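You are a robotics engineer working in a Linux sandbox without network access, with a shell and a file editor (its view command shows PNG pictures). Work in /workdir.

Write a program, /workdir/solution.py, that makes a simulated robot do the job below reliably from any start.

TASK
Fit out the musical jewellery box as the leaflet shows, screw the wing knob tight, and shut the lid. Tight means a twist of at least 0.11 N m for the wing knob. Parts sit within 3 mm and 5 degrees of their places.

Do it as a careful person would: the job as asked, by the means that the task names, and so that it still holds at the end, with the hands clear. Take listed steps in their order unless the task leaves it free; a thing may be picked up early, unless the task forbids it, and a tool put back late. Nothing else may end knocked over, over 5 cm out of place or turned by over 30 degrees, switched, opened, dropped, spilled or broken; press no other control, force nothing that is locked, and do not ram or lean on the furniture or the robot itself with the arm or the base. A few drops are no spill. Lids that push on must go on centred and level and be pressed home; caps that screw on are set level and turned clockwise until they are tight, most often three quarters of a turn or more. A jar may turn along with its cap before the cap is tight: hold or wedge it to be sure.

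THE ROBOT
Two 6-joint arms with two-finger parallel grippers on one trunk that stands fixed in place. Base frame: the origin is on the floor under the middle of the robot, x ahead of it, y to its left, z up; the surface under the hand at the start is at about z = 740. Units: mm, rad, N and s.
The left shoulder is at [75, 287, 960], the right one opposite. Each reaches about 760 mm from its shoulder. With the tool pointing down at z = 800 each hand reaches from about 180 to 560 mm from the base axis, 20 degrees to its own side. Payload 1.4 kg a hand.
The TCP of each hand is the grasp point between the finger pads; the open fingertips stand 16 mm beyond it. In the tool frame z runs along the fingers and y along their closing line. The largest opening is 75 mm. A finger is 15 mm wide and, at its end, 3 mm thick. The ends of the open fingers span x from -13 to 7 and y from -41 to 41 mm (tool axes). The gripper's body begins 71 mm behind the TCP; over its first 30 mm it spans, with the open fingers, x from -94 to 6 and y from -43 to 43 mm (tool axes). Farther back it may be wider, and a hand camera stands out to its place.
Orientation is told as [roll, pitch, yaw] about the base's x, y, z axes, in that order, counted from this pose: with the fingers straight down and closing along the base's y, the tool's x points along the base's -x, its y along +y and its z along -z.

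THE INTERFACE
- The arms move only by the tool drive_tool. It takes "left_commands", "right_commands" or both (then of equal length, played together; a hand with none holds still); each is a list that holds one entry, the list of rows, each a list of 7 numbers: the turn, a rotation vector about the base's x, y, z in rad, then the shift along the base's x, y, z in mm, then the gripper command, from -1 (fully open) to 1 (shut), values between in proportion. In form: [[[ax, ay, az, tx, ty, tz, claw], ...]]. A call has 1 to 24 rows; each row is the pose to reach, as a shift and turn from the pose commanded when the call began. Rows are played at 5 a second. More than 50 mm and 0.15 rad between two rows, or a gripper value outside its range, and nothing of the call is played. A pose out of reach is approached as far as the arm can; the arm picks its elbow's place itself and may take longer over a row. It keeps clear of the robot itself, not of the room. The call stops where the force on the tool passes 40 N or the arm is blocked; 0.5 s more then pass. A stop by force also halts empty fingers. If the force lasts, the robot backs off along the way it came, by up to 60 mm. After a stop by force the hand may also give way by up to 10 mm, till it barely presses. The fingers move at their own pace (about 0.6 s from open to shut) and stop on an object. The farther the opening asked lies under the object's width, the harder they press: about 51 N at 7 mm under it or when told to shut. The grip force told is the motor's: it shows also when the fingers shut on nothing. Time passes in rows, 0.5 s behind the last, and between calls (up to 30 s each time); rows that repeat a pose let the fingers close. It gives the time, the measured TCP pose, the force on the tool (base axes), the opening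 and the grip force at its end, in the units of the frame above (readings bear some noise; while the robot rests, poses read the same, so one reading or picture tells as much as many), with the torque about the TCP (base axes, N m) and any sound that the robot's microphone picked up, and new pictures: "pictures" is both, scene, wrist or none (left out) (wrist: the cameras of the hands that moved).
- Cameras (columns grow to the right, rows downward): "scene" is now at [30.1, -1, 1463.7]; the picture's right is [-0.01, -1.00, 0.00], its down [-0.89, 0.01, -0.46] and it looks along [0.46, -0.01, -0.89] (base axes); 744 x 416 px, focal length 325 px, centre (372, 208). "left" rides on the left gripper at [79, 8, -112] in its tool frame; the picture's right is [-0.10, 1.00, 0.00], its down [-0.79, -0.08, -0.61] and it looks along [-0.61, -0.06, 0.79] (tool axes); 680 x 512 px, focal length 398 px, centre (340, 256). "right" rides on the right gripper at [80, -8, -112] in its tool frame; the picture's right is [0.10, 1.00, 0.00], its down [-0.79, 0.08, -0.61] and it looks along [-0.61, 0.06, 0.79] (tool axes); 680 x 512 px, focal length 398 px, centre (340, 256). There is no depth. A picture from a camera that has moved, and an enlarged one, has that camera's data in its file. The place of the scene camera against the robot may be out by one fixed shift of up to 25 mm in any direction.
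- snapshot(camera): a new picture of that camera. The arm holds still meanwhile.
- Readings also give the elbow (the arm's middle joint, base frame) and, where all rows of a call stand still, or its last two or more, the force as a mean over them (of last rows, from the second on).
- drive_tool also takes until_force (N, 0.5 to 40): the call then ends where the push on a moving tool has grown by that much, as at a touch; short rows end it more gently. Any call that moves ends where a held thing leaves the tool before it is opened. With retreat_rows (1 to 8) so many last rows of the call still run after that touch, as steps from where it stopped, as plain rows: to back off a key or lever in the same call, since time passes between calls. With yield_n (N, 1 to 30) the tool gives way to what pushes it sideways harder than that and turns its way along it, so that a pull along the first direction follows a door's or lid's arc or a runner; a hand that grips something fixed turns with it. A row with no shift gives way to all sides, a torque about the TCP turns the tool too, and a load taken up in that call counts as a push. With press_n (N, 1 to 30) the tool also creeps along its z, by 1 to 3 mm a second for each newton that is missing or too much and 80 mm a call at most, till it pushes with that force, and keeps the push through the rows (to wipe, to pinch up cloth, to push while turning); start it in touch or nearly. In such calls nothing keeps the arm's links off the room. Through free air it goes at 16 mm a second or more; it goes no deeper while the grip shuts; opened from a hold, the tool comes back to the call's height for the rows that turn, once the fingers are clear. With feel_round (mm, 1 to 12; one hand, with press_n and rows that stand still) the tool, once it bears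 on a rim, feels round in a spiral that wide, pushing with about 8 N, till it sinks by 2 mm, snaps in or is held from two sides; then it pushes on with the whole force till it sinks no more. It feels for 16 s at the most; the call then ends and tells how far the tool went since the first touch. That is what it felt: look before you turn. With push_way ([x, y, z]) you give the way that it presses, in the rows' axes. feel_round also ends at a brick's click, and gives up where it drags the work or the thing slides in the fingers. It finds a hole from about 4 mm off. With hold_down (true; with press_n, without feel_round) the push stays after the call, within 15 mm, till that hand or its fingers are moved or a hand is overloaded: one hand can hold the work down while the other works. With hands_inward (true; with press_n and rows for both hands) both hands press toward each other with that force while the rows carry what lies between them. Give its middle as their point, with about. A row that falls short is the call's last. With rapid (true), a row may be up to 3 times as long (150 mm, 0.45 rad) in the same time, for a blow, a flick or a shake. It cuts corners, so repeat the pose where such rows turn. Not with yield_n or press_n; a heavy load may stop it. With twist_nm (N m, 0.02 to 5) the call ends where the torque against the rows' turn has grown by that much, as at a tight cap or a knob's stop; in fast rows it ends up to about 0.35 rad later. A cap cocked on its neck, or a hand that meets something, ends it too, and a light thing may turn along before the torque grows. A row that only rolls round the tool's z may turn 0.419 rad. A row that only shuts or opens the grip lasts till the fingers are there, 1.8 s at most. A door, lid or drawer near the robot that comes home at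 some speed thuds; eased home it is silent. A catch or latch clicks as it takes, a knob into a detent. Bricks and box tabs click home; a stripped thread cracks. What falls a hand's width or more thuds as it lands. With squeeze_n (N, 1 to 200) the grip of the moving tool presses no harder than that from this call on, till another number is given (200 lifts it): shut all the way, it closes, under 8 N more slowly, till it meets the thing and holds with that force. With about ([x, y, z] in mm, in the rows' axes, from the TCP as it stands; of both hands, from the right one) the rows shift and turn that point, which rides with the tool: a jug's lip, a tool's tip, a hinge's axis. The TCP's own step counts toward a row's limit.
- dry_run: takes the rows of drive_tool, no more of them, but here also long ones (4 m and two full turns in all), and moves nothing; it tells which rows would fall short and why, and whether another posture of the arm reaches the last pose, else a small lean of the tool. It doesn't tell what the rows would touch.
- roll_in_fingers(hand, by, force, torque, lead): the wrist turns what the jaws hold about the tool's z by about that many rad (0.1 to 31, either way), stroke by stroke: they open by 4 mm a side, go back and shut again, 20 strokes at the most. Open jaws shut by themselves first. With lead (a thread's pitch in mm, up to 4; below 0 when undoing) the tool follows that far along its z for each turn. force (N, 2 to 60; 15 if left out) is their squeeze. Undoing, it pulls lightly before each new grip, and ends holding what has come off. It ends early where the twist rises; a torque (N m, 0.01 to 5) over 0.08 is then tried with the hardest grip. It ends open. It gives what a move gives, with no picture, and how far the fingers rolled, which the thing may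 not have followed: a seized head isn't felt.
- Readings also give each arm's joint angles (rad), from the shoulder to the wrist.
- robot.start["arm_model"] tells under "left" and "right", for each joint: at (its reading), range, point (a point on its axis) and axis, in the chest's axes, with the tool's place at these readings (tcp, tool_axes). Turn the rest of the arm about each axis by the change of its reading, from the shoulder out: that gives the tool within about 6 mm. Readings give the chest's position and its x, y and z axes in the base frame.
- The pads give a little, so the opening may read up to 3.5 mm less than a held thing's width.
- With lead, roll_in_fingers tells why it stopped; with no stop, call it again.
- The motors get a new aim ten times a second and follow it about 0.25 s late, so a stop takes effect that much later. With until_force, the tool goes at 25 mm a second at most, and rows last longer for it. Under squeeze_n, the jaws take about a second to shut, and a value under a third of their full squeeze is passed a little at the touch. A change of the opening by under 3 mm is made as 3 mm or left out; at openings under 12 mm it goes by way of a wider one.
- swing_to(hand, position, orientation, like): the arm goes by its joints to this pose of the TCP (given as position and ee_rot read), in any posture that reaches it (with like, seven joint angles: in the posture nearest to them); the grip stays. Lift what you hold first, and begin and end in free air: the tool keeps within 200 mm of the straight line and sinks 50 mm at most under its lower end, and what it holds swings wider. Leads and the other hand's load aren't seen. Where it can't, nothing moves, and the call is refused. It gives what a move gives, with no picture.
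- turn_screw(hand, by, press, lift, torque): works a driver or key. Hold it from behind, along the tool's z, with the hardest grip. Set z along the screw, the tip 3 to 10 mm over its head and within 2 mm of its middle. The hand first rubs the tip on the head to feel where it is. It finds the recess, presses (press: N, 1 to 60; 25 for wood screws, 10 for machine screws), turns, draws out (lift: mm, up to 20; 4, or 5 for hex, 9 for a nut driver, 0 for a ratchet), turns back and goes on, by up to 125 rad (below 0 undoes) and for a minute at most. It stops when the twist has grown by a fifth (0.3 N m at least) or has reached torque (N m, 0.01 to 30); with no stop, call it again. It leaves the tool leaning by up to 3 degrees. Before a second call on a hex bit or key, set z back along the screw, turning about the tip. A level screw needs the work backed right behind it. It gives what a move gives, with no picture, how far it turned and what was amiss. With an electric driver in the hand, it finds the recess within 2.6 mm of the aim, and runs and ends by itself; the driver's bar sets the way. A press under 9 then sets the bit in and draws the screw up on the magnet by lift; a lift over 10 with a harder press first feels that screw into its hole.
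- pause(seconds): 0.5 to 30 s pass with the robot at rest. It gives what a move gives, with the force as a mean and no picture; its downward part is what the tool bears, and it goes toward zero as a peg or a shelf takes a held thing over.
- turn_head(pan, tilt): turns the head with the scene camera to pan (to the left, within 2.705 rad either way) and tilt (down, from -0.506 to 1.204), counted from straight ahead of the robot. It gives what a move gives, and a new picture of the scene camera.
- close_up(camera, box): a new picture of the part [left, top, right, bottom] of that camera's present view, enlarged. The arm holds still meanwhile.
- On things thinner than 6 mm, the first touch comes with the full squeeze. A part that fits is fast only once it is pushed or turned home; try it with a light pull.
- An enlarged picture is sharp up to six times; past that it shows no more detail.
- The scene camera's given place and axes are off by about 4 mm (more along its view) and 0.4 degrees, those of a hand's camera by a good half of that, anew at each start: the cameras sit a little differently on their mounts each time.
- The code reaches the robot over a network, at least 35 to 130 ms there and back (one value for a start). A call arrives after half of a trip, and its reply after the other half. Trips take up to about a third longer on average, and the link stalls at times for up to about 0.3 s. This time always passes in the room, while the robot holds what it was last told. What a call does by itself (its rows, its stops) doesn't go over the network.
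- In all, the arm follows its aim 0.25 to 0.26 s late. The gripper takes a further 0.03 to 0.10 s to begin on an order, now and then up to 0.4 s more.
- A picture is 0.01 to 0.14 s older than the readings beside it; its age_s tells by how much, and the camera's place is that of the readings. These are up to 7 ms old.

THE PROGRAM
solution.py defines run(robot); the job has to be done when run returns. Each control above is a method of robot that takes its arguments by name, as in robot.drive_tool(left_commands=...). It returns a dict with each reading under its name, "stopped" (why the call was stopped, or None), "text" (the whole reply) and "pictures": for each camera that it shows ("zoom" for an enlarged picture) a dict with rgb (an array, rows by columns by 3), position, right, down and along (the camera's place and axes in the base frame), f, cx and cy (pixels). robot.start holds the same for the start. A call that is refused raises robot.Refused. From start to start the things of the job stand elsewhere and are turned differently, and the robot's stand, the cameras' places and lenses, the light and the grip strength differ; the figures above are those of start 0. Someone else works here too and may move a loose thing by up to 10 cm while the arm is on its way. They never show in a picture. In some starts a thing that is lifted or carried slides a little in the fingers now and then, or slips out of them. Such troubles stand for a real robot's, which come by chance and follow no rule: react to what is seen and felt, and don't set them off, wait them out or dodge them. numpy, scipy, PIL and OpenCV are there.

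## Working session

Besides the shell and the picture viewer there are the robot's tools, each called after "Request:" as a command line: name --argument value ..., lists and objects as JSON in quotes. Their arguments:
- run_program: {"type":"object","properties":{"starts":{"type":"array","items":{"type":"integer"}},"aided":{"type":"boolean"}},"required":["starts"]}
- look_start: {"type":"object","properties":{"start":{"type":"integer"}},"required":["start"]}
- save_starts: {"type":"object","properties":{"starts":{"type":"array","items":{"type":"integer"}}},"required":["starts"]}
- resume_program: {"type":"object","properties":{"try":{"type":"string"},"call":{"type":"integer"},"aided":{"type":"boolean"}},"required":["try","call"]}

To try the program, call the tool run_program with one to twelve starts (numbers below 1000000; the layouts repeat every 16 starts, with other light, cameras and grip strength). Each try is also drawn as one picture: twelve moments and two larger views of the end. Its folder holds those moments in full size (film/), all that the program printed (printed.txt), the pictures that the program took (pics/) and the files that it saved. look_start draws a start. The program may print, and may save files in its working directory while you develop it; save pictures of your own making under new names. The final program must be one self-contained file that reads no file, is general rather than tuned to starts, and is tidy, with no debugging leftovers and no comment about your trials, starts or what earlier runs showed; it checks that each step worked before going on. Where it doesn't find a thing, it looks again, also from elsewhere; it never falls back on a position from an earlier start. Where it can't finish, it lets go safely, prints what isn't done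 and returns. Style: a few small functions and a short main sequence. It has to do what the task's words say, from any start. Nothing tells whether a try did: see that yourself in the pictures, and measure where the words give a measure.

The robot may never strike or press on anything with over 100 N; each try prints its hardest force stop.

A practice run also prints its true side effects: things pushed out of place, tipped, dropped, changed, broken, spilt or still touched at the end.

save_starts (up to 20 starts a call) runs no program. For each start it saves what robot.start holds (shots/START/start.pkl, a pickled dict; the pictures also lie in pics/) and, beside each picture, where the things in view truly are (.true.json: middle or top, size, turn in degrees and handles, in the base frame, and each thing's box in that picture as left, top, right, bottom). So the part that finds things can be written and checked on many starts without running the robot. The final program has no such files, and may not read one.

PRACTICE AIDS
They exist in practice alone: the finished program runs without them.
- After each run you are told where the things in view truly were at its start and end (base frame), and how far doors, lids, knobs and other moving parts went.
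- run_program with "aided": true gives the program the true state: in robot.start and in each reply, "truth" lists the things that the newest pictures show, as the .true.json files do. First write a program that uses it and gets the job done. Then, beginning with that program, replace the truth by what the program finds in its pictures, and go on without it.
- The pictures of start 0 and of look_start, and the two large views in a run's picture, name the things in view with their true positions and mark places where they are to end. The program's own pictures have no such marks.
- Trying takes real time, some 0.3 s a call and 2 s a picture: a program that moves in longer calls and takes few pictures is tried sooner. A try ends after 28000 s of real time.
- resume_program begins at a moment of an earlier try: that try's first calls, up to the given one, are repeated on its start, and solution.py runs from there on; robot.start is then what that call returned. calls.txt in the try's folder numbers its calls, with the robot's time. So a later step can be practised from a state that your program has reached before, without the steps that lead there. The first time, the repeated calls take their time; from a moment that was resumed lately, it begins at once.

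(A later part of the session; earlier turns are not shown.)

Request:
run_program --starts '[160,162,163,166,164,168]' --aided true

```text
start 160: the program ran to its end; ended at 1243 s after 766 calls; force stops 0; side effects: none; picture: runs/058_start160/film.png
truly, at the start (base frame, mm): jewellery box middle [440.0, -55.0, 757.0], turned -90.0 degrees; long divider middle [332.0, 202.0, 761.0], turned 15.0 degrees; short divider middle [344.0, 158.0, 761.0], turned 15.0 degrees; short divider middle [355.0, 115.0, 761.0], turned 15.0 degrees; music movement middle [434.0, -292.0, 757.0], turned 152.0 degrees; movement cover middle [355.0, 349.0, 756.0], turned -22.0 degrees; ring roll middle [604.0, -331.0, 757.0], turned -26.0 degrees; ring roll middle [295.0, -402.0, 757.0], turned -42.0 degrees; ring roll middle [615.0, -398.0, 757.0], turned -105.0 degrees; watch pillow middle [287.0, -101.0, 757.0], turned -46.0 degrees; watch pillow middle [425.0, -212.0, 757.0], turned 14.0 degrees; earring pad middle [579.0, -244.0, 755.0], turned -44.0 degrees; divider rack middle [344.0, 158.0, 748.0], turned -75.0 degrees; parts rest middle [378.0, 339.0, 747.0], turned -22.0 degrees; jewellery box glass lid middle [575.0, -55.0, 753.0], turned to 180.0 degrees (shut 0.0, open 180.0)
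truly, at the end (base frame, mm): jewellery box middle [440.0, -56.0, 757.0], turned -90.0 degrees; long divider middle [439.0, -56.0, 759.0], turned -90.0 degrees; short divider middle [440.0, -20.0, 759.0], turned 0.0 degrees; short divider middle [439.0, -91.0, 759.0], turned 0.0 degrees; music movement middle [469.0, -55.0, 763.0], turned -92.0 degrees; movement cover middle [470.0, -54.0, 771.0], turned -90.0 degrees; ring roll middle [604.0, -331.0, 757.0], turned -26.0 degrees; ring roll middle [295.0, -402.0, 757.0], turned -42.0 degrees; ring roll middle [615.0, -398.0, 757.0], turned -105.0 degrees; watch pillow middle [287.0, -101.0, 757.0], turned -46.0 degrees; watch pillow middle [425.0, -212.0, 757.0], turned 14.0 degrees; earring pad middle [579.0, -244.0, 755.0], turned -44.0 degrees; wing knob middle [477.0, -55.0, 787.0], turned 66.0 degrees; card drawer middle [388.0, 504.0, 755.0], turned -87.0 degrees; card drawer middle [388.0, 615.0, 755.0], turned -94.0 degrees; parts rest middle [378.0, 339.0, 747.0], turned -22.0 degrees
truly, parts that move: jewellery box glass lid turns from 0 (shut) to 180 (open) degrees: 180 at the start, 180 to 180 on the way, 180 at the end
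drops {5: 'seat'}
the wing knob has slipped out (injected)
left: []

start 162: the program ran to its end; ended at 1243 s after 770 calls; force stops 0; side effects: none; picture: runs/058_start162/film.png
truly, at the start (base frame, mm): jewellery box middle [425.0, -41.0, 757.0], turned -88.0 degrees; long divider middle [414.0, 207.0, 761.0], turned 13.0 degrees; short divider middle [424.0, 164.0, 761.0], turned 13.0 degrees; short divider middle [435.0, 120.0, 761.0], turned 13.0 degrees; music movement middle [305.0, -213.0, 757.0], turned 91.0 degrees; movement cover middle [362.0, 321.0, 756.0], turned 17.0 degrees; ring roll middle [429.0, -362.0, 757.0], turned 102.0 degrees; ring roll middle [295.0, -87.0, 757.0], turned 134.0 degrees; ring roll middle [552.0, -398.0, 757.0], turned -102.0 degrees; watch pillow middle [551.0, -228.0, 757.0], turned -64.0 degrees; watch pillow middle [244.0, -414.0, 757.0], turned -33.0 degrees; earring pad middle [388.0, -273.0, 755.0], turned -169.0 degrees; wing knob middle [573.0, 260.0, 746.0], turned -16.0 degrees; divider rack middle [424.0, 164.0, 748.0], turned -77.0 degrees; parts rest middle [386.0, 328.0, 747.0], turned 17.0 degrees; jewellery box glass lid middle [560.0, -36.0, 753.0], turned to 180.0 degrees (shut 0.0, open 180.0)
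truly, at the end (base frame, mm): jewellery box middle [425.0, -38.0, 757.0], turned -91.0 degrees; long divider middle [425.0, -38.0, 759.0], turned -91.0 degrees; short divider middle [426.0, -2.0, 759.0], turned -1.0 degrees; short divider middle [425.0, -73.0, 759.0], turned -1.0 degrees; music movement middle [455.0, -38.0, 763.0], turned -93.0 degrees; movement cover middle [456.0, -37.0, 771.0], turned -92.0 degrees; ring roll middle [429.0, -362.0, 757.0], turned 102.0 degrees; ring roll middle [295.0, -87.0, 757.0], turned 134.0 degrees; ring roll middle [552.0, -398.0, 757.0], turned -102.0 degrees; watch pillow middle [551.0, -228.0, 757.0], turned -64.0 degrees; watch pillow middle [244.0, -414.0, 757.0], turned -33.0 degrees; earring pad middle [388.0, -273.0, 755.0], turned -169.0 degrees; wing knob middle [463.0, -38.0, 787.0], turned 134.0 degrees; card drawer middle [338.0, 504.0, 755.0], turned -87.0 degrees; card drawer middle [338.0, 615.0, 755.0], turned -94.0 degrees; parts rest middle [386.0, 328.0, 747.0], turned 17.0 degrees
truly, parts that move: jewellery box glass lid turns from 0 (shut) to 180 (open) degrees: 180 at the start, 180 to 180 on the way, 180 at the end
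drops {5: 'seat'}
the wing knob has slipped out (injected)
left: []

start 163: the program ran to its end; ended at 1255 s after 827 calls; force stops 0; side effects: none; picture: runs/058_start163/film.png
truly, at the start (base frame, mm): jewellery box middle [352.0, -190.0, 757.0], turned -87.0 degrees; long divider middle [472.0, 79.0, 761.0], turned 3.0 degrees; short divider middle [475.0, 34.0, 761.0], turned 3.0 degrees; short divider middle [477.0, -11.0, 761.0], turned 3.0 degrees; music movement middle [436.0, -489.0, 757.0], turned 10.0 degrees; movement cover middle [418.0, 152.0, 756.0], turned 1.0 degrees; ring roll middle [621.0, -441.0, 757.0], turned 99.0 degrees; ring roll middle [313.0, -488.0, 757.0], turned -127.0 degrees; watch pillow middle [525.0, -370.0, 757.0], turned -136.0 degrees; watch pillow middle [311.0, -383.0, 757.0], turned -133.0 degrees; earring pad middle [379.0, -578.0, 755.0], turned 140.0 degrees; wing knob middle [323.0, 96.0, 746.0], turned -159.0 degrees; divider rack middle [475.0, 34.0, 748.0], turned -87.0 degrees; parts rest middle [443.0, 152.0, 747.0], turned 1.0 degrees; jewellery box glass lid middle [486.0, -183.0, 753.0], turned to 180.0 degrees (shut 0.0, open 180.0); card drawer middle [338.0, 354.0, 755.0], turned -87.0 degrees
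truly, at the end (base frame, mm): jewellery box middle [354.0, -187.0, 757.0], turned -87.0 degrees; long divider middle [353.0, -187.0, 759.0], turned 93.0 degrees; short divider middle [352.0, -152.0, 759.0], turned 3.0 degrees; short divider middle [356.0, -222.0, 759.0], turned 3.0 degrees; music movement middle [383.0, -185.0, 763.0], turned -88.0 degrees; movement cover middle [383.0, -184.0, 771.0], turned -88.0 degrees; ring roll middle [621.0, -441.0, 757.0], turned 99.0 degrees; ring roll middle [313.0, -488.0, 757.0], turned -127.0 degrees; ring roll middle [580.0, -539.0, 757.0], turned -83.0 degrees; watch pillow middle [525.0, -370.0, 757.0], turned -136.0 degrees; watch pillow middle [311.0, -383.0, 757.0], turned -133.0 degrees; earring pad middle [379.0, -578.0, 755.0], turned 140.0 degrees; wing knob middle [391.0, -185.0, 787.0], turned 149.0 degrees; card drawer middle [338.0, 465.0, 755.0], turned -94.0 degrees; card drawer middle [338.0, 354.0, 755.0], turned -87.0 degrees; drawer chest case middle [443.0, 635.0, 785.0], turned -90.0 degrees
truly, parts that move: jewellery box glass lid turns from 0 (shut) to 180 (open) degrees: 180 at the start, 180 to 180 on the way, 180 at the end
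drops {5: 'box'}
the long divider does not go in
the wing knob has slipped out (injected)
left: []

start 166: the program ran to its end; ended at 1083 s after 735 calls; force stops 0; side effects: none; picture: runs/058_start166/film.png
truly, at the start (base frame, mm): jewellery box middle [507.0, -33.0, 757.0], turned -174.0 degrees; long divider middle [353.0, 208.0, 761.0], turned -13.0 degrees; short divider middle [342.0, 164.0, 761.0], turned -13.0 degrees; short divider middle [332.0, 120.0, 761.0], turned -13.0 degrees; music movement middle [305.0, -313.0, 757.0], turned 11.0 degrees; movement cover middle [510.0, 317.0, 756.0], turned 24.0 degrees; ring roll middle [285.0, -143.0, 757.0], turned -17.0 degrees; ring roll middle [386.0, -300.0, 757.0], turned 93.0 degrees; ring roll middle [331.0, -140.0, 757.0], turned -2.0 degrees; watch pillow middle [492.0, -400.0, 757.0], turned 156.0 degrees; watch pillow middle [588.0, -303.0, 757.0], turned 175.0 degrees; earring pad middle [392.0, -381.0, 755.0], turned 10.0 degrees; wing knob middle [427.0, 368.0, 746.0], turned -83.0 degrees; divider rack middle [342.0, 164.0, 748.0], turned -103.0 degrees; jewellery box glass lid middle [520.0, -167.0, 753.0], turned to 180.0 degrees (shut 0.0, open 180.0); parts rest middle [533.0, 327.0, 747.0], turned 24.0 degrees
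truly, at the end (base frame, mm): jewellery box middle [470.0, -42.0, 757.0], turned -180.0 degrees; long divider middle [497.0, -43.0, 765.0], turned -4.0 degrees; short divider middle [305.0, -42.0, 753.0], turned 90.0 degrees; short divider middle [447.0, -45.0, 766.0], turned 80.0 degrees; music movement middle [305.0, -313.0, 757.0], turned 11.0 degrees; movement cover middle [510.0, 317.0, 756.0], turned 24.0 degrees; ring roll middle [285.0, -143.0, 757.0], turned -17.0 degrees; ring roll middle [386.0, -300.0, 757.0], turned 93.0 degrees; ring roll middle [331.0, -140.0, 757.0], turned -2.0 degrees; watch pillow middle [492.0, -400.0, 757.0], turned 156.0 degrees; watch pillow middle [588.0, -303.0, 757.0], turned 175.0 degrees; earring pad middle [392.0, -381.0, 755.0], turned 10.0 degrees; wing knob middle [427.0, 368.0, 746.0], turned -83.0 degrees; card drawer middle [388.0, 504.0, 755.0], turned -87.0 degrees; card drawer middle [388.0, 615.0, 755.0], turned -94.0 degrees; brooch pad middle [520.0, 505.0, 751.0], turned -87.0 degrees
truly, parts that move: jewellery box glass lid turns from 0 (shut) to 180 (open) degrees: 180 at the start, 180 to 180 on the way, 180 at the end
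drops {5: 'box'}
the short divider has slipped
the short divider does not go in
the fingers missed the short divider
the box is not where it was
the box is not where it was
the box is not where it was
left: ['fit the short divider']

start 164: the program ran to its end; ended at 936 s after 475 calls; force stops 0; side effects: none; picture: runs/058_start164/film.png
truly, at the start (base frame, mm): jewellery box middle [521.0, 61.0, 757.0], turned -85.0 degrees; long divider middle [572.0, 331.0, 761.0], turned -4.0 degrees; short divider middle [569.0, 286.0, 761.0], turned -4.0 degrees; short divider middle [566.0, 241.0, 761.0], turned -4.0 degrees; music movement middle [503.0, -305.0, 757.0], turned -170.0 degrees; movement cover middle [533.0, 409.0, 756.0], turned -4.0 degrees; ring roll middle [384.0, -4.0, 757.0], turned -43.0 degrees; ring roll middle [482.0, -109.0, 757.0], turned 151.0 degrees; ring roll middle [373.0, -330.0, 757.0], turned -134.0 degrees; watch pillow middle [581.0, -210.0, 757.0], turned -168.0 degrees; watch pillow middle [571.0, -132.0, 757.0], turned -10.0 degrees; earring pad middle [779.0, -351.0, 755.0], turned -32.0 degrees; wing knob middle [339.0, 199.0, 746.0], turned -142.0 degrees; card drawer middle [488.0, 604.0, 755.0], turned -87.0 degrees; parts rest middle [558.0, 407.0, 747.0], turned -4.0 degrees; card drawer middle [488.0, 715.0, 755.0], turned -94.0 degrees
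truly, at the end (base frame, mm): jewellery box middle [521.0, 61.0, 757.0], turned -85.0 degrees; long divider middle [522.0, 60.0, 759.0], turned -85.0 degrees; short divider middle [519.0, 95.0, 759.0], turned 5.0 degrees; short divider middle [524.0, 25.0, 759.0], turned 5.0 degrees; music movement middle [551.0, 63.0, 763.0], turned -86.0 degrees; movement cover middle [552.0, 62.0, 771.0], turned -85.0 degrees; ring roll middle [384.0, -4.0, 757.0], turned -43.0 degrees; ring roll middle [482.0, -109.0, 757.0], turned 151.0 degrees; ring roll middle [373.0, -330.0, 757.0], turned -134.0 degrees; watch pillow middle [581.0, -210.0, 757.0], turned -168.0 degrees; watch pillow middle [571.0, -132.0, 757.0], turned -10.0 degrees; earring pad middle [779.0, -351.0, 755.0], turned -32.0 degrees; wing knob middle [504.0, 32.0, 759.0], turned -170.0 degrees; card drawer middle [488.0, 604.0, 755.0], turned -87.0 degrees; card drawer middle [488.0, 715.0, 755.0], turned -94.0 degrees
truly, parts that move: jewellery box glass lid turns from 0 (shut) to 180 (open) degrees: 180 at the start, 180 to 180 on the way, 180 at the end
drops {5: 'box'}
the wing knob has slipped out (injected)
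no hand can take the wing knob
no hand can take the wing knob
no hand can take the wing knob
no hand can take the wing knob
no hand can take the wing knob
left: ['screw on the wing knob']

start 168: the program ran to its end; ended at 1304 s after 775 calls; force stops 0; side effects: none; picture: runs/058_start168/film.png
truly, at the start (base frame, mm): jewellery box middle [273.0, -66.0, 757.0], turned -70.0 degrees; long divider middle [348.0, 232.0, 761.0], turned -7.0 degrees; short divider middle [343.0, 187.0, 761.0], turned -7.0 degrees; short divider middle [337.0, 142.0, 761.0], turned -7.0 degrees; music movement middle [205.0, -253.0, 757.0], turned 28.0 degrees; movement cover middle [289.0, 324.0, 756.0], turned 6.0 degrees; ring roll middle [498.0, 77.0, 757.0], turned -176.0 degrees; ring roll middle [431.0, -335.0, 757.0], turned -79.0 degrees; ring roll middle [345.0, -269.0, 757.0], turned -59.0 degrees; watch pillow middle [450.0, -223.0, 757.0], turned -45.0 degrees; watch pillow middle [516.0, -389.0, 757.0], turned 9.0 degrees; earring pad middle [198.0, -435.0, 755.0], turned -61.0 degrees; wing knob middle [197.0, 132.0, 746.0], turned 12.0 degrees; divider rack middle [343.0, 187.0, 748.0], turned -97.0 degrees; jewellery box glass lid middle [399.0, -21.0, 753.0], turned to 180.0 degrees (shut 0.0, open 180.0); parts rest middle [314.0, 326.0, 747.0], turned 6.0 degrees
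truly, at the end (base frame, mm): jewellery box middle [273.0, -67.0, 757.0], turned -70.0 degrees; long divider middle [272.0, -67.0, 759.0], turned -70.0 degrees; short divider middle [260.0, -34.0, 759.0], turned 20.0 degrees; short divider middle [284.0, -101.0, 759.0], turned -160.0 degrees; music movement middle [300.0, -57.0, 763.0], turned -72.0 degrees; movement cover middle [301.0, -56.0, 771.0], turned -70.0 degrees; ring roll middle [498.0, 77.0, 757.0], turned -176.0 degrees; ring roll middle [431.0, -335.0, 757.0], turned -79.0 degrees; ring roll middle [345.0, -269.0, 757.0], turned -59.0 degrees; watch pillow middle [450.0, -223.0, 757.0], turned -45.0 degrees; watch pillow middle [516.0, -389.0, 757.0], turned 9.0 degrees; earring pad middle [198.0, -435.0, 755.0], turned -61.0 degrees; wing knob middle [308.0, -54.0, 787.0], turned -68.0 degrees; card drawer middle [288.0, 504.0, 755.0], turned -87.0 degrees; card drawer middle [288.0, 615.0, 755.0], turned -94.0 degrees; parts rest middle [314.0, 326.0, 747.0], turned 6.0 degrees
truly, parts that move: jewellery box glass lid turns from 0 (shut) to 180 (open) degrees: 180 at the start, 180 to 180 on the way, 180 at the end
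drops {5: 'box'}
the wing knob has slipped out (injected)
left: []
```

```bash
cd /workdir; awk '/CHECKPOINT 1 /{f=1} f' runs/058_start166/notes.txt | cut -c1-170 | head -90
```

```text
72 114s CHECKPOINT 1 72
72 114s STEP fit the short divider
72 114s way short divider 2.30 [('right', 0, 5.1, 37.1, 0), ('right', 0, 5.1, 21.1, 0)]
79 134s sight rack 0.60 [-0.2 -1.2 2.7 0.3 0.1 0.3]
81 136s sight short divider 0.61 [-0.4 0.3 0.3 0.1 -0.0 0.2]
88 143s seize 4.10 5.10
91 147s held 0.69 [-2.0 -0.2 -0.6 0.2 -0.1 -0.1]
91 147s way short divider 2.00 [('right', False, 5.1, 0, 0), ('right', 0, 5.1, 21.1, 0)]
95 158s held 0.76 [-1.5 -0.1 -0.8 0.2 -0.1 -0.2]
95 158s sight box 0.66 [-0.8 4.7 -3.6 0.1 0.3 0.2]
98 162s held 0.75 [-1.5 -0.1 -0.8 0.2 -0.1 -0.2]
98 162s sight box 0.67 [-0.8 1.7 -0.1 -0.0 0.0 0.2]
98 162s aims [0. 0. 0.] [0. 0. 0.]
111 176s peck [4.1 2.7 12.7 0.7 -1.4 0.1] [-0.8 -0.5 -8.7 -0.3 0.4 0.0] 1.70 [-0.05, 0.01, 0.02]
112 178s down 0 [-0.8 0.3 1.2 -0.1 0.2 0.0] [0.0, 0.05, 0.03]
114 178s held 0.77 [-1.5 -0.1 -1.2 0.2 -0.1 -0.1]
114 178s sight box 0.64 [0.1 0.0 0.8 -0.0 0.0 0.0]
114 178s release [-0.5 0.0 0.6 -0.0 -0.0 -0.1]
120 187s sight box 0.68 [-0.8 0.4 -0.5 -0.2 0.0 0.3]
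120 187s inspect short divider 0.83 [-1.2 0.8 1.8 0.9 -0.2 0.3]
120 187s proud 2.73
121 187s TRUTH short divider [36.2  0.2 19. ] 0 {'tilt': 0, 'foot_top_z': [746.0, 772.0]}
121 187s CHECKPOINT 2 121
121 187s STEP fit the short divider
121 187s way short divider 13.28 [('left', 40, 5.1, 37.1, 0), ('left', 40, 5.1, 21.1, 0)]
128 203s sight rack 0.60 [-1.9 -4.6 -5.8 0.9 -0.3 0.8]
130 205s sight short divider 0.61 [-0.2 -1.6 0.6 -0.0 0.5 -0.2]
134 210s seize 4.10 5.10
137 213s held 0.65 [-0.9 0.1 -0.1 -0.3 -0.1 0.1]
137 213s way short divider 24.02 [('left', False, 5.1, 0, 0), ('left', 40, 5.1, 21.1, 0)]
137 213s way short divider 18.20 [('left', False, 5.1, 0, 0), ('right', 55, 5.1, 21.1, 0)]
139 217s held 0.56 [-0.9 -0.0 0.1 -0.3 -0.1 0.1]
143 224s pass 0.49 [-3.3 3.9 0.1 2.7 -0.2 0.2]
145 226s pass 0.42 [0.2 0.5 -0.2 0.1 0.0 -0.1]
150 232s seize 4.10 5.10
155 243s held 0.75 [-0.1 0.5 -0.4 -0.7 -0.0 -1.8]
155 243s way short divider 14.01 [('right', False, 5.1, 0, 0), ('left', 40, 5.1, 21.1, 0)]
157 244s held 0.72 [-0.5 -0.2 -0.1 0.1 -0.1 -0.6]
162 253s pass 0.48 [3.0 -2.8 -2.3 0.7 0.4 -0.4]
164 256s pass 0.43 [-0.4 0.8 1.3 -0.4 0.0 0.0]
171 264s seize 4.10 5.10
175 272s held 0.56 [-0.9 -0.4 -0.2 -0.3 -0.3 0.6]
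175 272s way short divider 5.54 [('left', False, 5.1, 0, 0), ('left', 40, 5.1, 21.1, 0)]
178 279s slid 0.46 0.76 [2.8 -0.2 3.0 0.2 12.4 1.2]
178 279s held 0.76 [0.0 0.0 0.0 0.0 0.0 0.0]
178 279s sight box 0.66 [2.9 -4.0 2.1 -0.2 -0.2 -0.3]
181 284s held 0.77 [0.4 -0.0 0.2 0.0 0.3 0.0]
181 284s sight box 0.56 [-0.9 -2.2 0.0 0.2 -0.0 -0.3]
181 284s aims [0. 0. 0.] [0. 0. 0.]
194 299s peck [3.2 -1.0 7.8 -0.4 -1.2 -0.0] [-0.7 -1.8 -4.2 -0.5 -0.3 -0.3] 2.00 [0.07, 0.05, -0.01]
195 299s held 0.84 [0.8 -0.2 0.3 0.1 -0.2 0.1]
195 299s sight box 0.58 [0.6 1.4 -0.6 0.1 0.1 0.3]
195 299s miss -1 [ 2.1  -1.08 -5.2 ] [3.01 0.65 0.  ] 1.17
197 302s held 0.69 [0.8 -0.2 0.3 0.0 -0.2 0.1]
197 302s sight box 0.58 [1.0 -0.5 1.7 -0.2 -0.1 -0.1]
197 302s aims [0.6 0.  0. ] [-1.21 -0.39  0.  ]
209 317s peck [1.6 -0.7 5.5 0.1 0.0 -0.1] [-1.3 -0.5 -5.9 0.3 0.8 -0.3] 2.10 [0.04, 0.09, 0.02]
210 317s slid 0.00 0.00 [1.6 -0.3 0.3 0.6 -1.0 0.6]
210 317s held 0.00 [0.1 -0.3 -0.1 0.5 0.0 0.7]
210 317s TROUBLE the short divider has slipped
211 317s TRUTH lid [180.0] [([507.0, -32.0, 757.0], -174.0)]
213 320s slid 0.48 0.57 [7.1 -0.4 -3.1 -0.2 -3.7 0.6]
213 320s held 0.48 [-0.1 -0.2 -0.1 0.1 -0.0 0.2]
213 320s way short divider 15.04 [('left', False, 5.1, 0, 0), ('right', 20, 5.1, 21.1, 0)]
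215 324s held 0.51 [-1.0 -0.3 -0.4 0.3 -0.0 0.5]
219 332s pass 0.65 [-4.7 7.6 15.8 -0.1 -0.8 2.8]
221 334s pass 0.37 [1.5 -2.2 -0.3 0.1 -0.1 0.1]
225 339s seize 4.10 5.10
230 350s held 0.53 [-0.2 -0.1 -0.4 -0.2 -0.1 -1.1]
230 350s way short divider 6.34 [('right', False, 5.1, 0, 0), ('right', 20, 5.1, 21.1, 0)]
233 356s held 0.55 [-0.1 -0.1 -0.6 -0.3 -0.0 -1.3]
233 356s sight box 0.64 [-2.6 4.1 0.3 0.2 -0.2 0.2]
236 359s held 0.66 [2.7 -0.2 0.5 -0.4 -0.2 -1.0]
236 359s sight box 0.65 [-0.8 1.7 0.4 -0.0 0.0 0.4]
236 359s aims [0. 0. 0.] [0. 0. 0.]
240 365s peck [4.4 1.0 12.3 0.4 -1.6 -0.1] [-0.7 -0.4 -3.1 0.0 0.1 -0.2] 3.40 [0.05, 0.02, -0.01]
241 365s held 0.83 [-1.5 0.1 -1.6 -0.7 -0.1 -1.7]
241 365s sight box 0.63 [0.2 -0.6 -0.8 -0.0 0.1 -0.2]
241 365s miss -1 [ 3.42 -1.27 -1.73] [ 3.31 -0.64  0.  ] 3.30
243 368s held 0.82 [-1.5 0.1 -1.3 -0.6 -0.0 -1.7]
243 368s sight box 0.63 [0.5 0.4 1.8 0.1 -0.2 0.0]
243 368s aims [0.6 0.  0. ] [-1.39  0.38  0.  ]
257 384s peck [0.9 -0.2 3.7 0.1 -1.1 0.0] [-0.9 -1.0 -1.4 0.1 -0.4 -0.1] 2.60 [0.08, 0.02, 0.01]
258 384s held 0.81 [-1.5 0.0 -1.2 -0.6 -0.0 -1.6]
258 384s sight box 0.63 [-1.4 1.5 -1.7 -0.1 0.2 0.4]
258 384s miss -1 [1.88 0.92 0.46] [3.3  0.37 0.  ] 1.83
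260 387s held 0.78 [-1.0 -0.0 -0.8 -0.5 -0.0 -1.6]
260 387s sight box 0.65 [1.5 -0.0 1.4 -0.1 0.0 -0.2]
260 387s aims [1.2 0.  0. ] [-1.57 -0.07  0.  ]
270 400s peck [2.9 1.0 9.2 0.7 -2.0 -0.3] [-1.9 1.4 -1.6 1.2 -0.4 -0.4] 3.90 [0.13, 0.03, 0.02]
```

View /workdir/runs/058_start166/film.png

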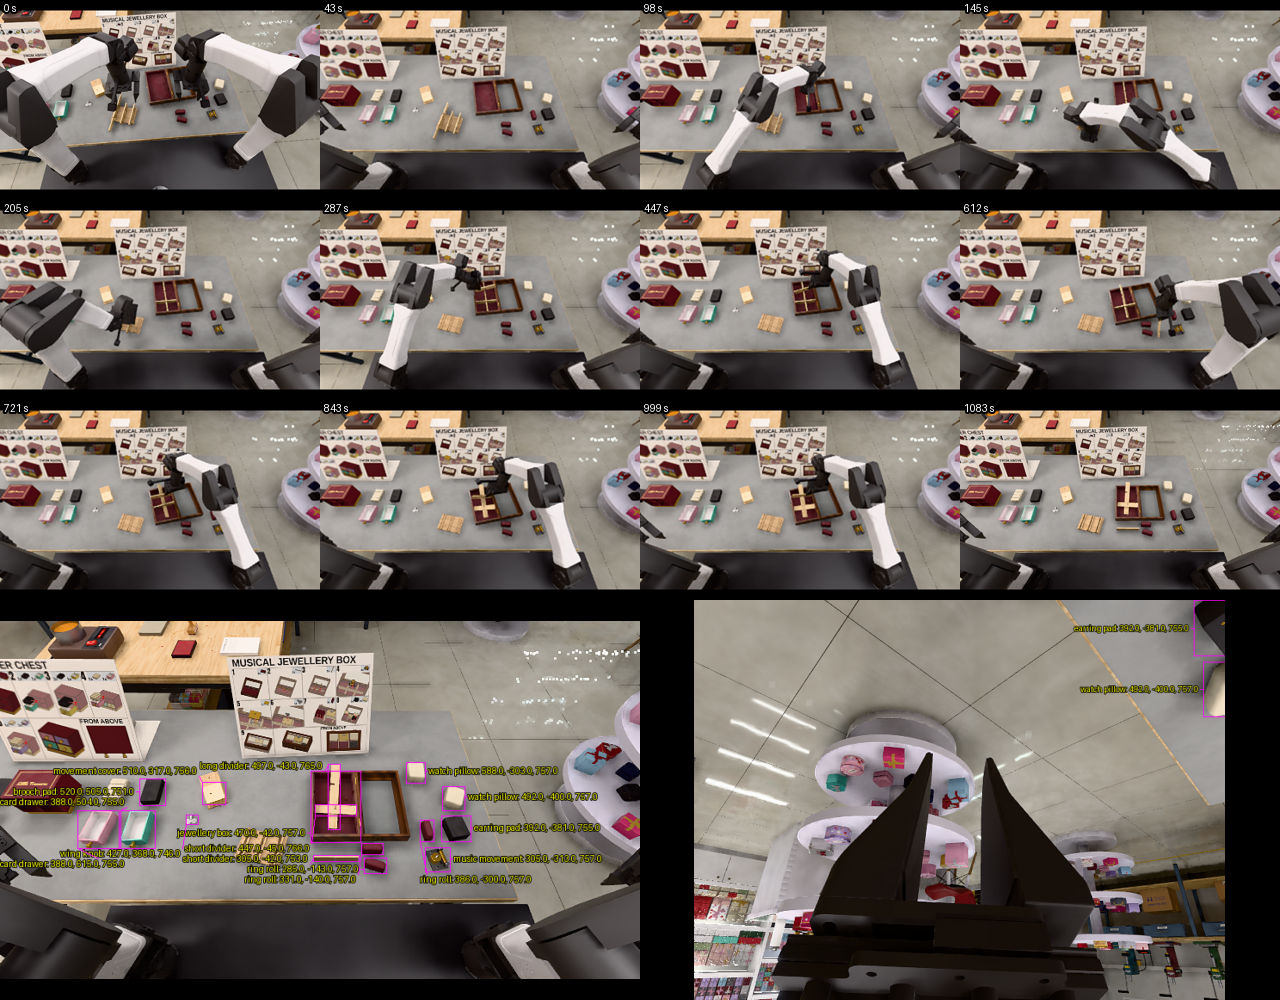

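```bash
cd /workdir && awk '$1>=270' runs/058_start166/notes.txt | grep -vE " held | sight box 0.[5-9]| aims " | cut -c1-150 | head -75
```

```text
270 400s peck [2.9 1.0 9.2 0.7 -2.0 -0.3] [-1.9 1.4 -1.6 1.2 -0.4 -0.4] 3.90 [0.13, 0.03, 0.02]
271 400s miss -1 [2.27 0.66 1.14] [3.91 0.32 0.  ] 1.14
287 419s peck [2.7 1.2 7.4 0.9 -2.3 -0.2] [1.6 1.3 5.2 1.5 -1.7 -0.4] 4.60 [0.1, 0.03, -0.06]
288 419s miss -1 [0.18 2.46 9.06] [ 2.4  -0.13  0.  ] -4.39
295 429s peck [2.2 0.6 6.5 0.4 -2.1 -0.1] [-1.9 -1.2 -5.1 0.7 -0.4 -0.3] 1.30 [0.12, -0.01, 0.02]
296 429s miss -1 [ 2.09 -0.61 -2.37] [2.37 0.52 0.  ] 4.36
309 444s peck [2.4 0.6 6.9 0.7 -2.1 -0.2] [-0.8 -0.3 -1.7 0.7 -1.1 -0.4] 3.40 [0.09, 0.03, 0.01]
310 444s miss -1 [ 1.93 -0.31  0.45] [ 1.51 -0.15  0.  ] 1.67
326 463s peck [1.5 0.8 7.0 0.9 -1.9 -0.2] [-1.4 0.2 -0.6 0.8 -1.0 -0.2] 3.40 [0.06, 0.02, 0.0]
327 463s miss -1 [ 2.   -0.28  1.47] [ 0.42 -0.77  0.  ] 0.76
343 482s peck [0.5 0.5 5.8 0.7 -1.8 -0.2] [-2.6 0.5 -0.5 0.8 -0.9 -0.2] 4.00 [0.14, 0.01, 0.02]
344 482s miss -1 [ 3.04 -0.69  2.21] [ 0.01 -2.16  0.  ] 0.65
359 500s peck [2.7 0.9 9.2 0.8 -2.2 -0.1] [0.6 3.2 5.7 1.8 -1.6 -0.1] 5.20 [0.1, 0.01, -0.01]
360 500s miss -1 [0.66 3.2  9.7 ] [-3.11 -1.77  0.  ] -4.97
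375 519s peck [0.8 0.3 5.8 0.9 -2.6 -0.3] [0.3 1.3 -6.7 0.8 -2.2 -0.3] 1.20 [-0.02, 0.01, -0.01]
376 521s down 0 [3.3 -0.8 18.0 0.7 -1.1 -0.3] [0.1, 0.05, -0.03]
377 523s down 3 [3.2 -1.2 16.0 0.8 -0.2 -0.4] [0.34, -0.03, 0.0]
379 524s release [1.6 -4.1 18.5 0.9 -0.1 0.6]
393 541s peck [2.1 0.5 6.1 0.2 -1.0 0.0] [-2.7 0.0 -7.0 -0.1 0.3 0.0] 1.60 [0.03, 0.02, 0.01]
394 544s down 0 [0.2 -0.9 14.8 0.2 -0.2 -0.1] [-0.17, 0.07, 0.03]
395 546s down 3 [0.2 -1.5 13.9 -0.0 -0.3 -0.1] [-0.24, 0.06, -0.01]
397 546s release [1.4 -1.1 17.1 0.3 -0.8 0.2]
403 555s peck [1.8 0.5 5.5 0.3 -0.7 0.0] [-1.6 -0.9 -7.3 0.0 0.3 -0.1] 3.50 [0.05, 0.02, 0.02]
404 557s down 0 [1.3 -3.4 17.4 0.2 -0.2 -0.2] [0.15, 0.06, 0.05]
405 559s down 3 [0.7 -4.1 15.6 0.4 0.2 -0.3] [0.34, -0.03, 0.02]
407 560s release [1.6 -4.0 18.3 0.8 -0.0 -0.1]
407 560s TROUBLE the short divider does not go in
408 560s TRUTH lid [180.0] [([510.0, -24.0, 757.0], -174.0)]
410 564s way short divider 35.68 [('right', False, 5.1, 0, 0), ('right', 15, 5.1, 21.1, 0)]
410 564s way short divider 21.55 [('right', False, 5.1, 0, 0), ('left', 60, 5.1, 21.1, 0)]
417 578s pass 0.50 [-5.6 18.9 14.0 1.6 0.1 -1.2]
419 581s pass 0.46 [1.4 1.8 -0.0 -0.5 0.8 -0.3]
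427 590s seize 0.00 5.10
427 590s TROUBLE the fingers missed the short divider
428 590s TRUTH lid [180.0] [([453.0, -18.0, 757.0], -168.0)]
449 620s peck [-5.6 0.4 16.9 0.0 1.0 0.2] [5.0 0.8 4.0 -0.6 0.9 -0.1] 11.10 [0.0, 0.37, 0.04]
456 630s sight box 0.45 [-57.4 4.0 -0.3 -0.1 0.1 6.6]
463 648s head anchor 0.60 [2.3 1.8 -0.1 0.4 -0.1 -0.1]
463 648s stray took 66.32
463 648s rummage short divider box 0.45 [-120.1 -183.5 20.6 -21.8 -3.7 163.1]
463 648s way short divider 4.97 [('right', 15, 5.1, 37.1, 0), ('right', 0, 5.1, 21.1, 0)]
467 682s sight box 0.46 [1.1 1.8 0.8 -0.1 -0.2 0.1]
469 686s sight short divider 0.62 [-2.1 -0.3 0.6 -0.3 -0.0 0.9]
474 692s seize 3.80 5.10
477 696s way short divider 4.99 [('right', False, 5.1, 0, 0), ('right', 0, 5.1, 21.1, 0)]
483 707s sight box 0.49 [1.0 -0.3 0.7 0.0 -0.0 -0.1]
490 717s peck [4.1 2.4 12.4 0.6 -1.1 -0.1] [2.7 4.2 9.8 0.7 -0.4 -0.1] 6.50 [0.04, -0.04, 0.0]
491 717s sight box 0.44 [-1.7 0.8 -1.4 -0.1 0.1 0.2]
491 717s miss -1 [-2.46  5.67 11.78] [-1.45  1.63  0.  ] -7.43
493 721s sight box 0.45 [1.1 0.1 1.4 -0.0 -0.0 -0.1]
506 736s peck [1.3 1.4 4.2 0.1 0.2 0.1] [-1.7 1.0 -3.5 -0.2 1.1 0.2] 4.00 [-0.03, 0.0, 0.03]
507 736s sight box 0.45 [-0.0 -0.9 -1.2 -0.1 0.2 -0.2]
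507 736s miss 1 [-0.78 -0.88 -2.7 ] [-1.61  0.19  0.  ] 1.50
509 740s sight box 0.44 [0.5 0.6 1.5 0.0 -0.1 0.1]
513 747s peck [2.3 1.2 6.9 -0.8 0.0 0.1] [-2.7 1.9 -5.1 -0.9 1.5 0.2] 3.30 [-0.01, -0.07, 0.01]
514 747s sight box 0.44 [-1.3 0.4 -1.7 -0.0 0.1 0.0]
514 747s miss 1 [-0.48 -0.75 -2.98] [-1.69  0.3   0.  ] 1.76
516 751s sight box 0.44 [1.3 0.3 1.6 0.1 -0.1 0.0]
530 768s peck [1.9 1.7 5.0 -0.3 0.3 0.3] [1.3 1.2 3.5 -0.3 0.6 0.4] 7.30 [-0.26, -0.02, -0.02]
531 768s sight box 0.44 [-1.4 -0.3 -1.6 0.1 0.2 0.1]
531 768s miss 1 [-0.31  3.12  5.19] [-0.76  1.11  0.  ] -0.82
533 772s sight box 0.44 [1.7 0.1 1.7 -0.1 -0.1 -0.2]
546 787s peck [1.7 -0.4 6.2 0.1 -0.1 -0.0] [1.3 0.6 2.7 0.3 0.3 -0.1] 5.70 [-0.17, -0.07, 0.01]
547 787s sight box 0.44 [-1.5 0.0 -2.0 0.0 0.1 0.2]
547 787s miss 1 [-0.01  1.95  4.21] [0.48 0.83 0.  ] -0.41
549 791s sight box 0.44 [0.8 0.5 1.7 -0.0 -0.1 0.0]
558 803s peck [2.7 1.5 7.6 0.2 -0.7 -0.0] [-1.0 0.3 -4.4 -0.3 0.3 0.0] 2.80 [0.0, 0.0, -0.02]
559 806s down 0 [-1.4 2.7 21.2 1.9 0.9 -0.3] [-0.09, 0.06, -0.03]
560 808s down 3 [-1.4 3.2 20.3 1.9 0.8 -0.3] [-0.02, 0.07, -0.01]
562 809s sight box 0.42 [-0.3 -0.1 -0.9 -0.0 -0.0 0.1]
562 809s release [0.0 0.9 24.7 2.2 0.7 -0.4]
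564 812s sight box 0.43 [-0.3 0.2 1.0 -0.1 0.0 0.0]
569 820s peck [3.0 1.1 10.0 0.5 -1.1 0.0] [-1.2 -1.0 -5.0 -0.1 0.3 0.0] 3.40 [-0.02, -0.03, 0.03]
570 820s sight box 0.43 [-0.2 -0.3 -1.4 0.1 0.1 -0.1]
570 820s miss 1 [ 0.19 -0.88 -3.11] [1.75 0.12 0.  ] 1.92
```

```bash
cd /workdir && python3 - <<'E'
import cv2,glob,numpy as np
ims=[]
for n in (195,210,241,344,379,397,407,410,412):
    fs=sorted(glob.glob(f'runs/058_start166/fit{n}_*.jpg'),key=lambda f:int(f.split('_')[-1][:-4]))
    if not fs: ims.append(np.zeros((340,500,3),np.uint8)); continue
    im=cv2.imread(fs[0])[:400,46:634]; im=cv2.resize(im,(500,340)); cv2.putText(im,str(n),(5,25),0,0.8,(0,255,255),2); ims.append(im)
cv2.imwrite('/tmp/a.png',np.vstack([np.hstack(ims[k:k+3]) for k in (0,3,6)]))
E
```

```text
(no output)
```

View /tmp/a.png

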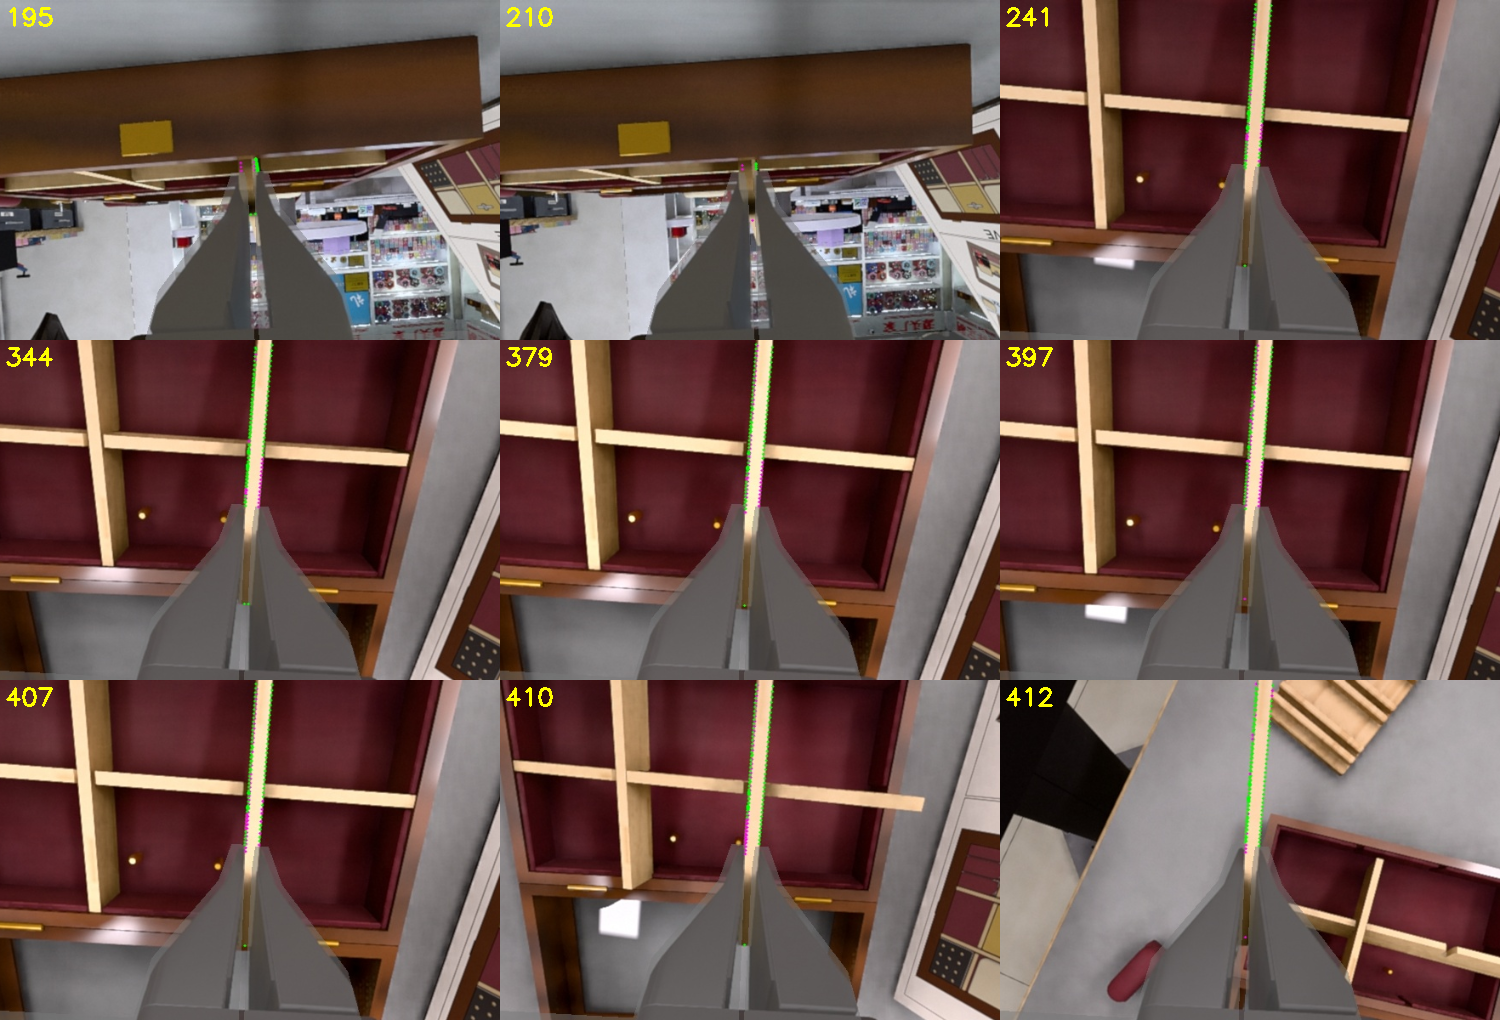

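```bash
cd /workdir && python3 - <<'E'
import cv2,glob,numpy as np
ims=[]
for n,k in ((175,0),(178,0),(178,1),(215,0),(219,0),(221,0)):
    fs=sorted(glob.glob(f'runs/058_start166/fit{n}_*.jpg'),key=lambda f:int(f.split('_')[-1][:-4]))
    im=cv2.imread(fs[k])[:400,90:590]; cv2.putText(im,str(n),(5,25),0,0.8,(0,255,255),2); ims.append(im)
cv2.imwrite('/tmp/a.png',np.vstack([np.hstack(ims[k:k+3]) for k in (0,3)]))
E
grep -h " slid " runs/05[3-8]*/notes.txt | awk '$5>$4+0.12 && $5>0.35' | wc -l
python3 - <<'E'
import glob,re
for f in sorted(glob.glob('/workdir/runs/0[45]*/notes.txt')):
    step=''
    for l in open(f):
        if ' STEP ' in l: step=l.split('STEP')[1].strip()
        if ' slid ' in l and 'divider' in step:
            w=l.split()
            if float(w[4])>max(float(w[3])+.12,.35): print(f[14:26],step[8:13],l.strip())
E
```

```text
33
047_start85/ short 75 117s slid 0.44 0.72 [12.3 0.0 1.1 0.8 -0.3 0.1]
054_start1/n short 391 625s slid 0.41 0.64 [-2.3 -0.2 -4.1 0.3 2.0 0.2]
058_start166 short 178 279s slid 0.46 0.76 [2.8 -0.2 3.0 0.2 12.4 1.2]
058_start166 short 668 966s slid 0.40 0.60 [3.0 0.3 -1.0 -0.1 7.2 0.1]
```

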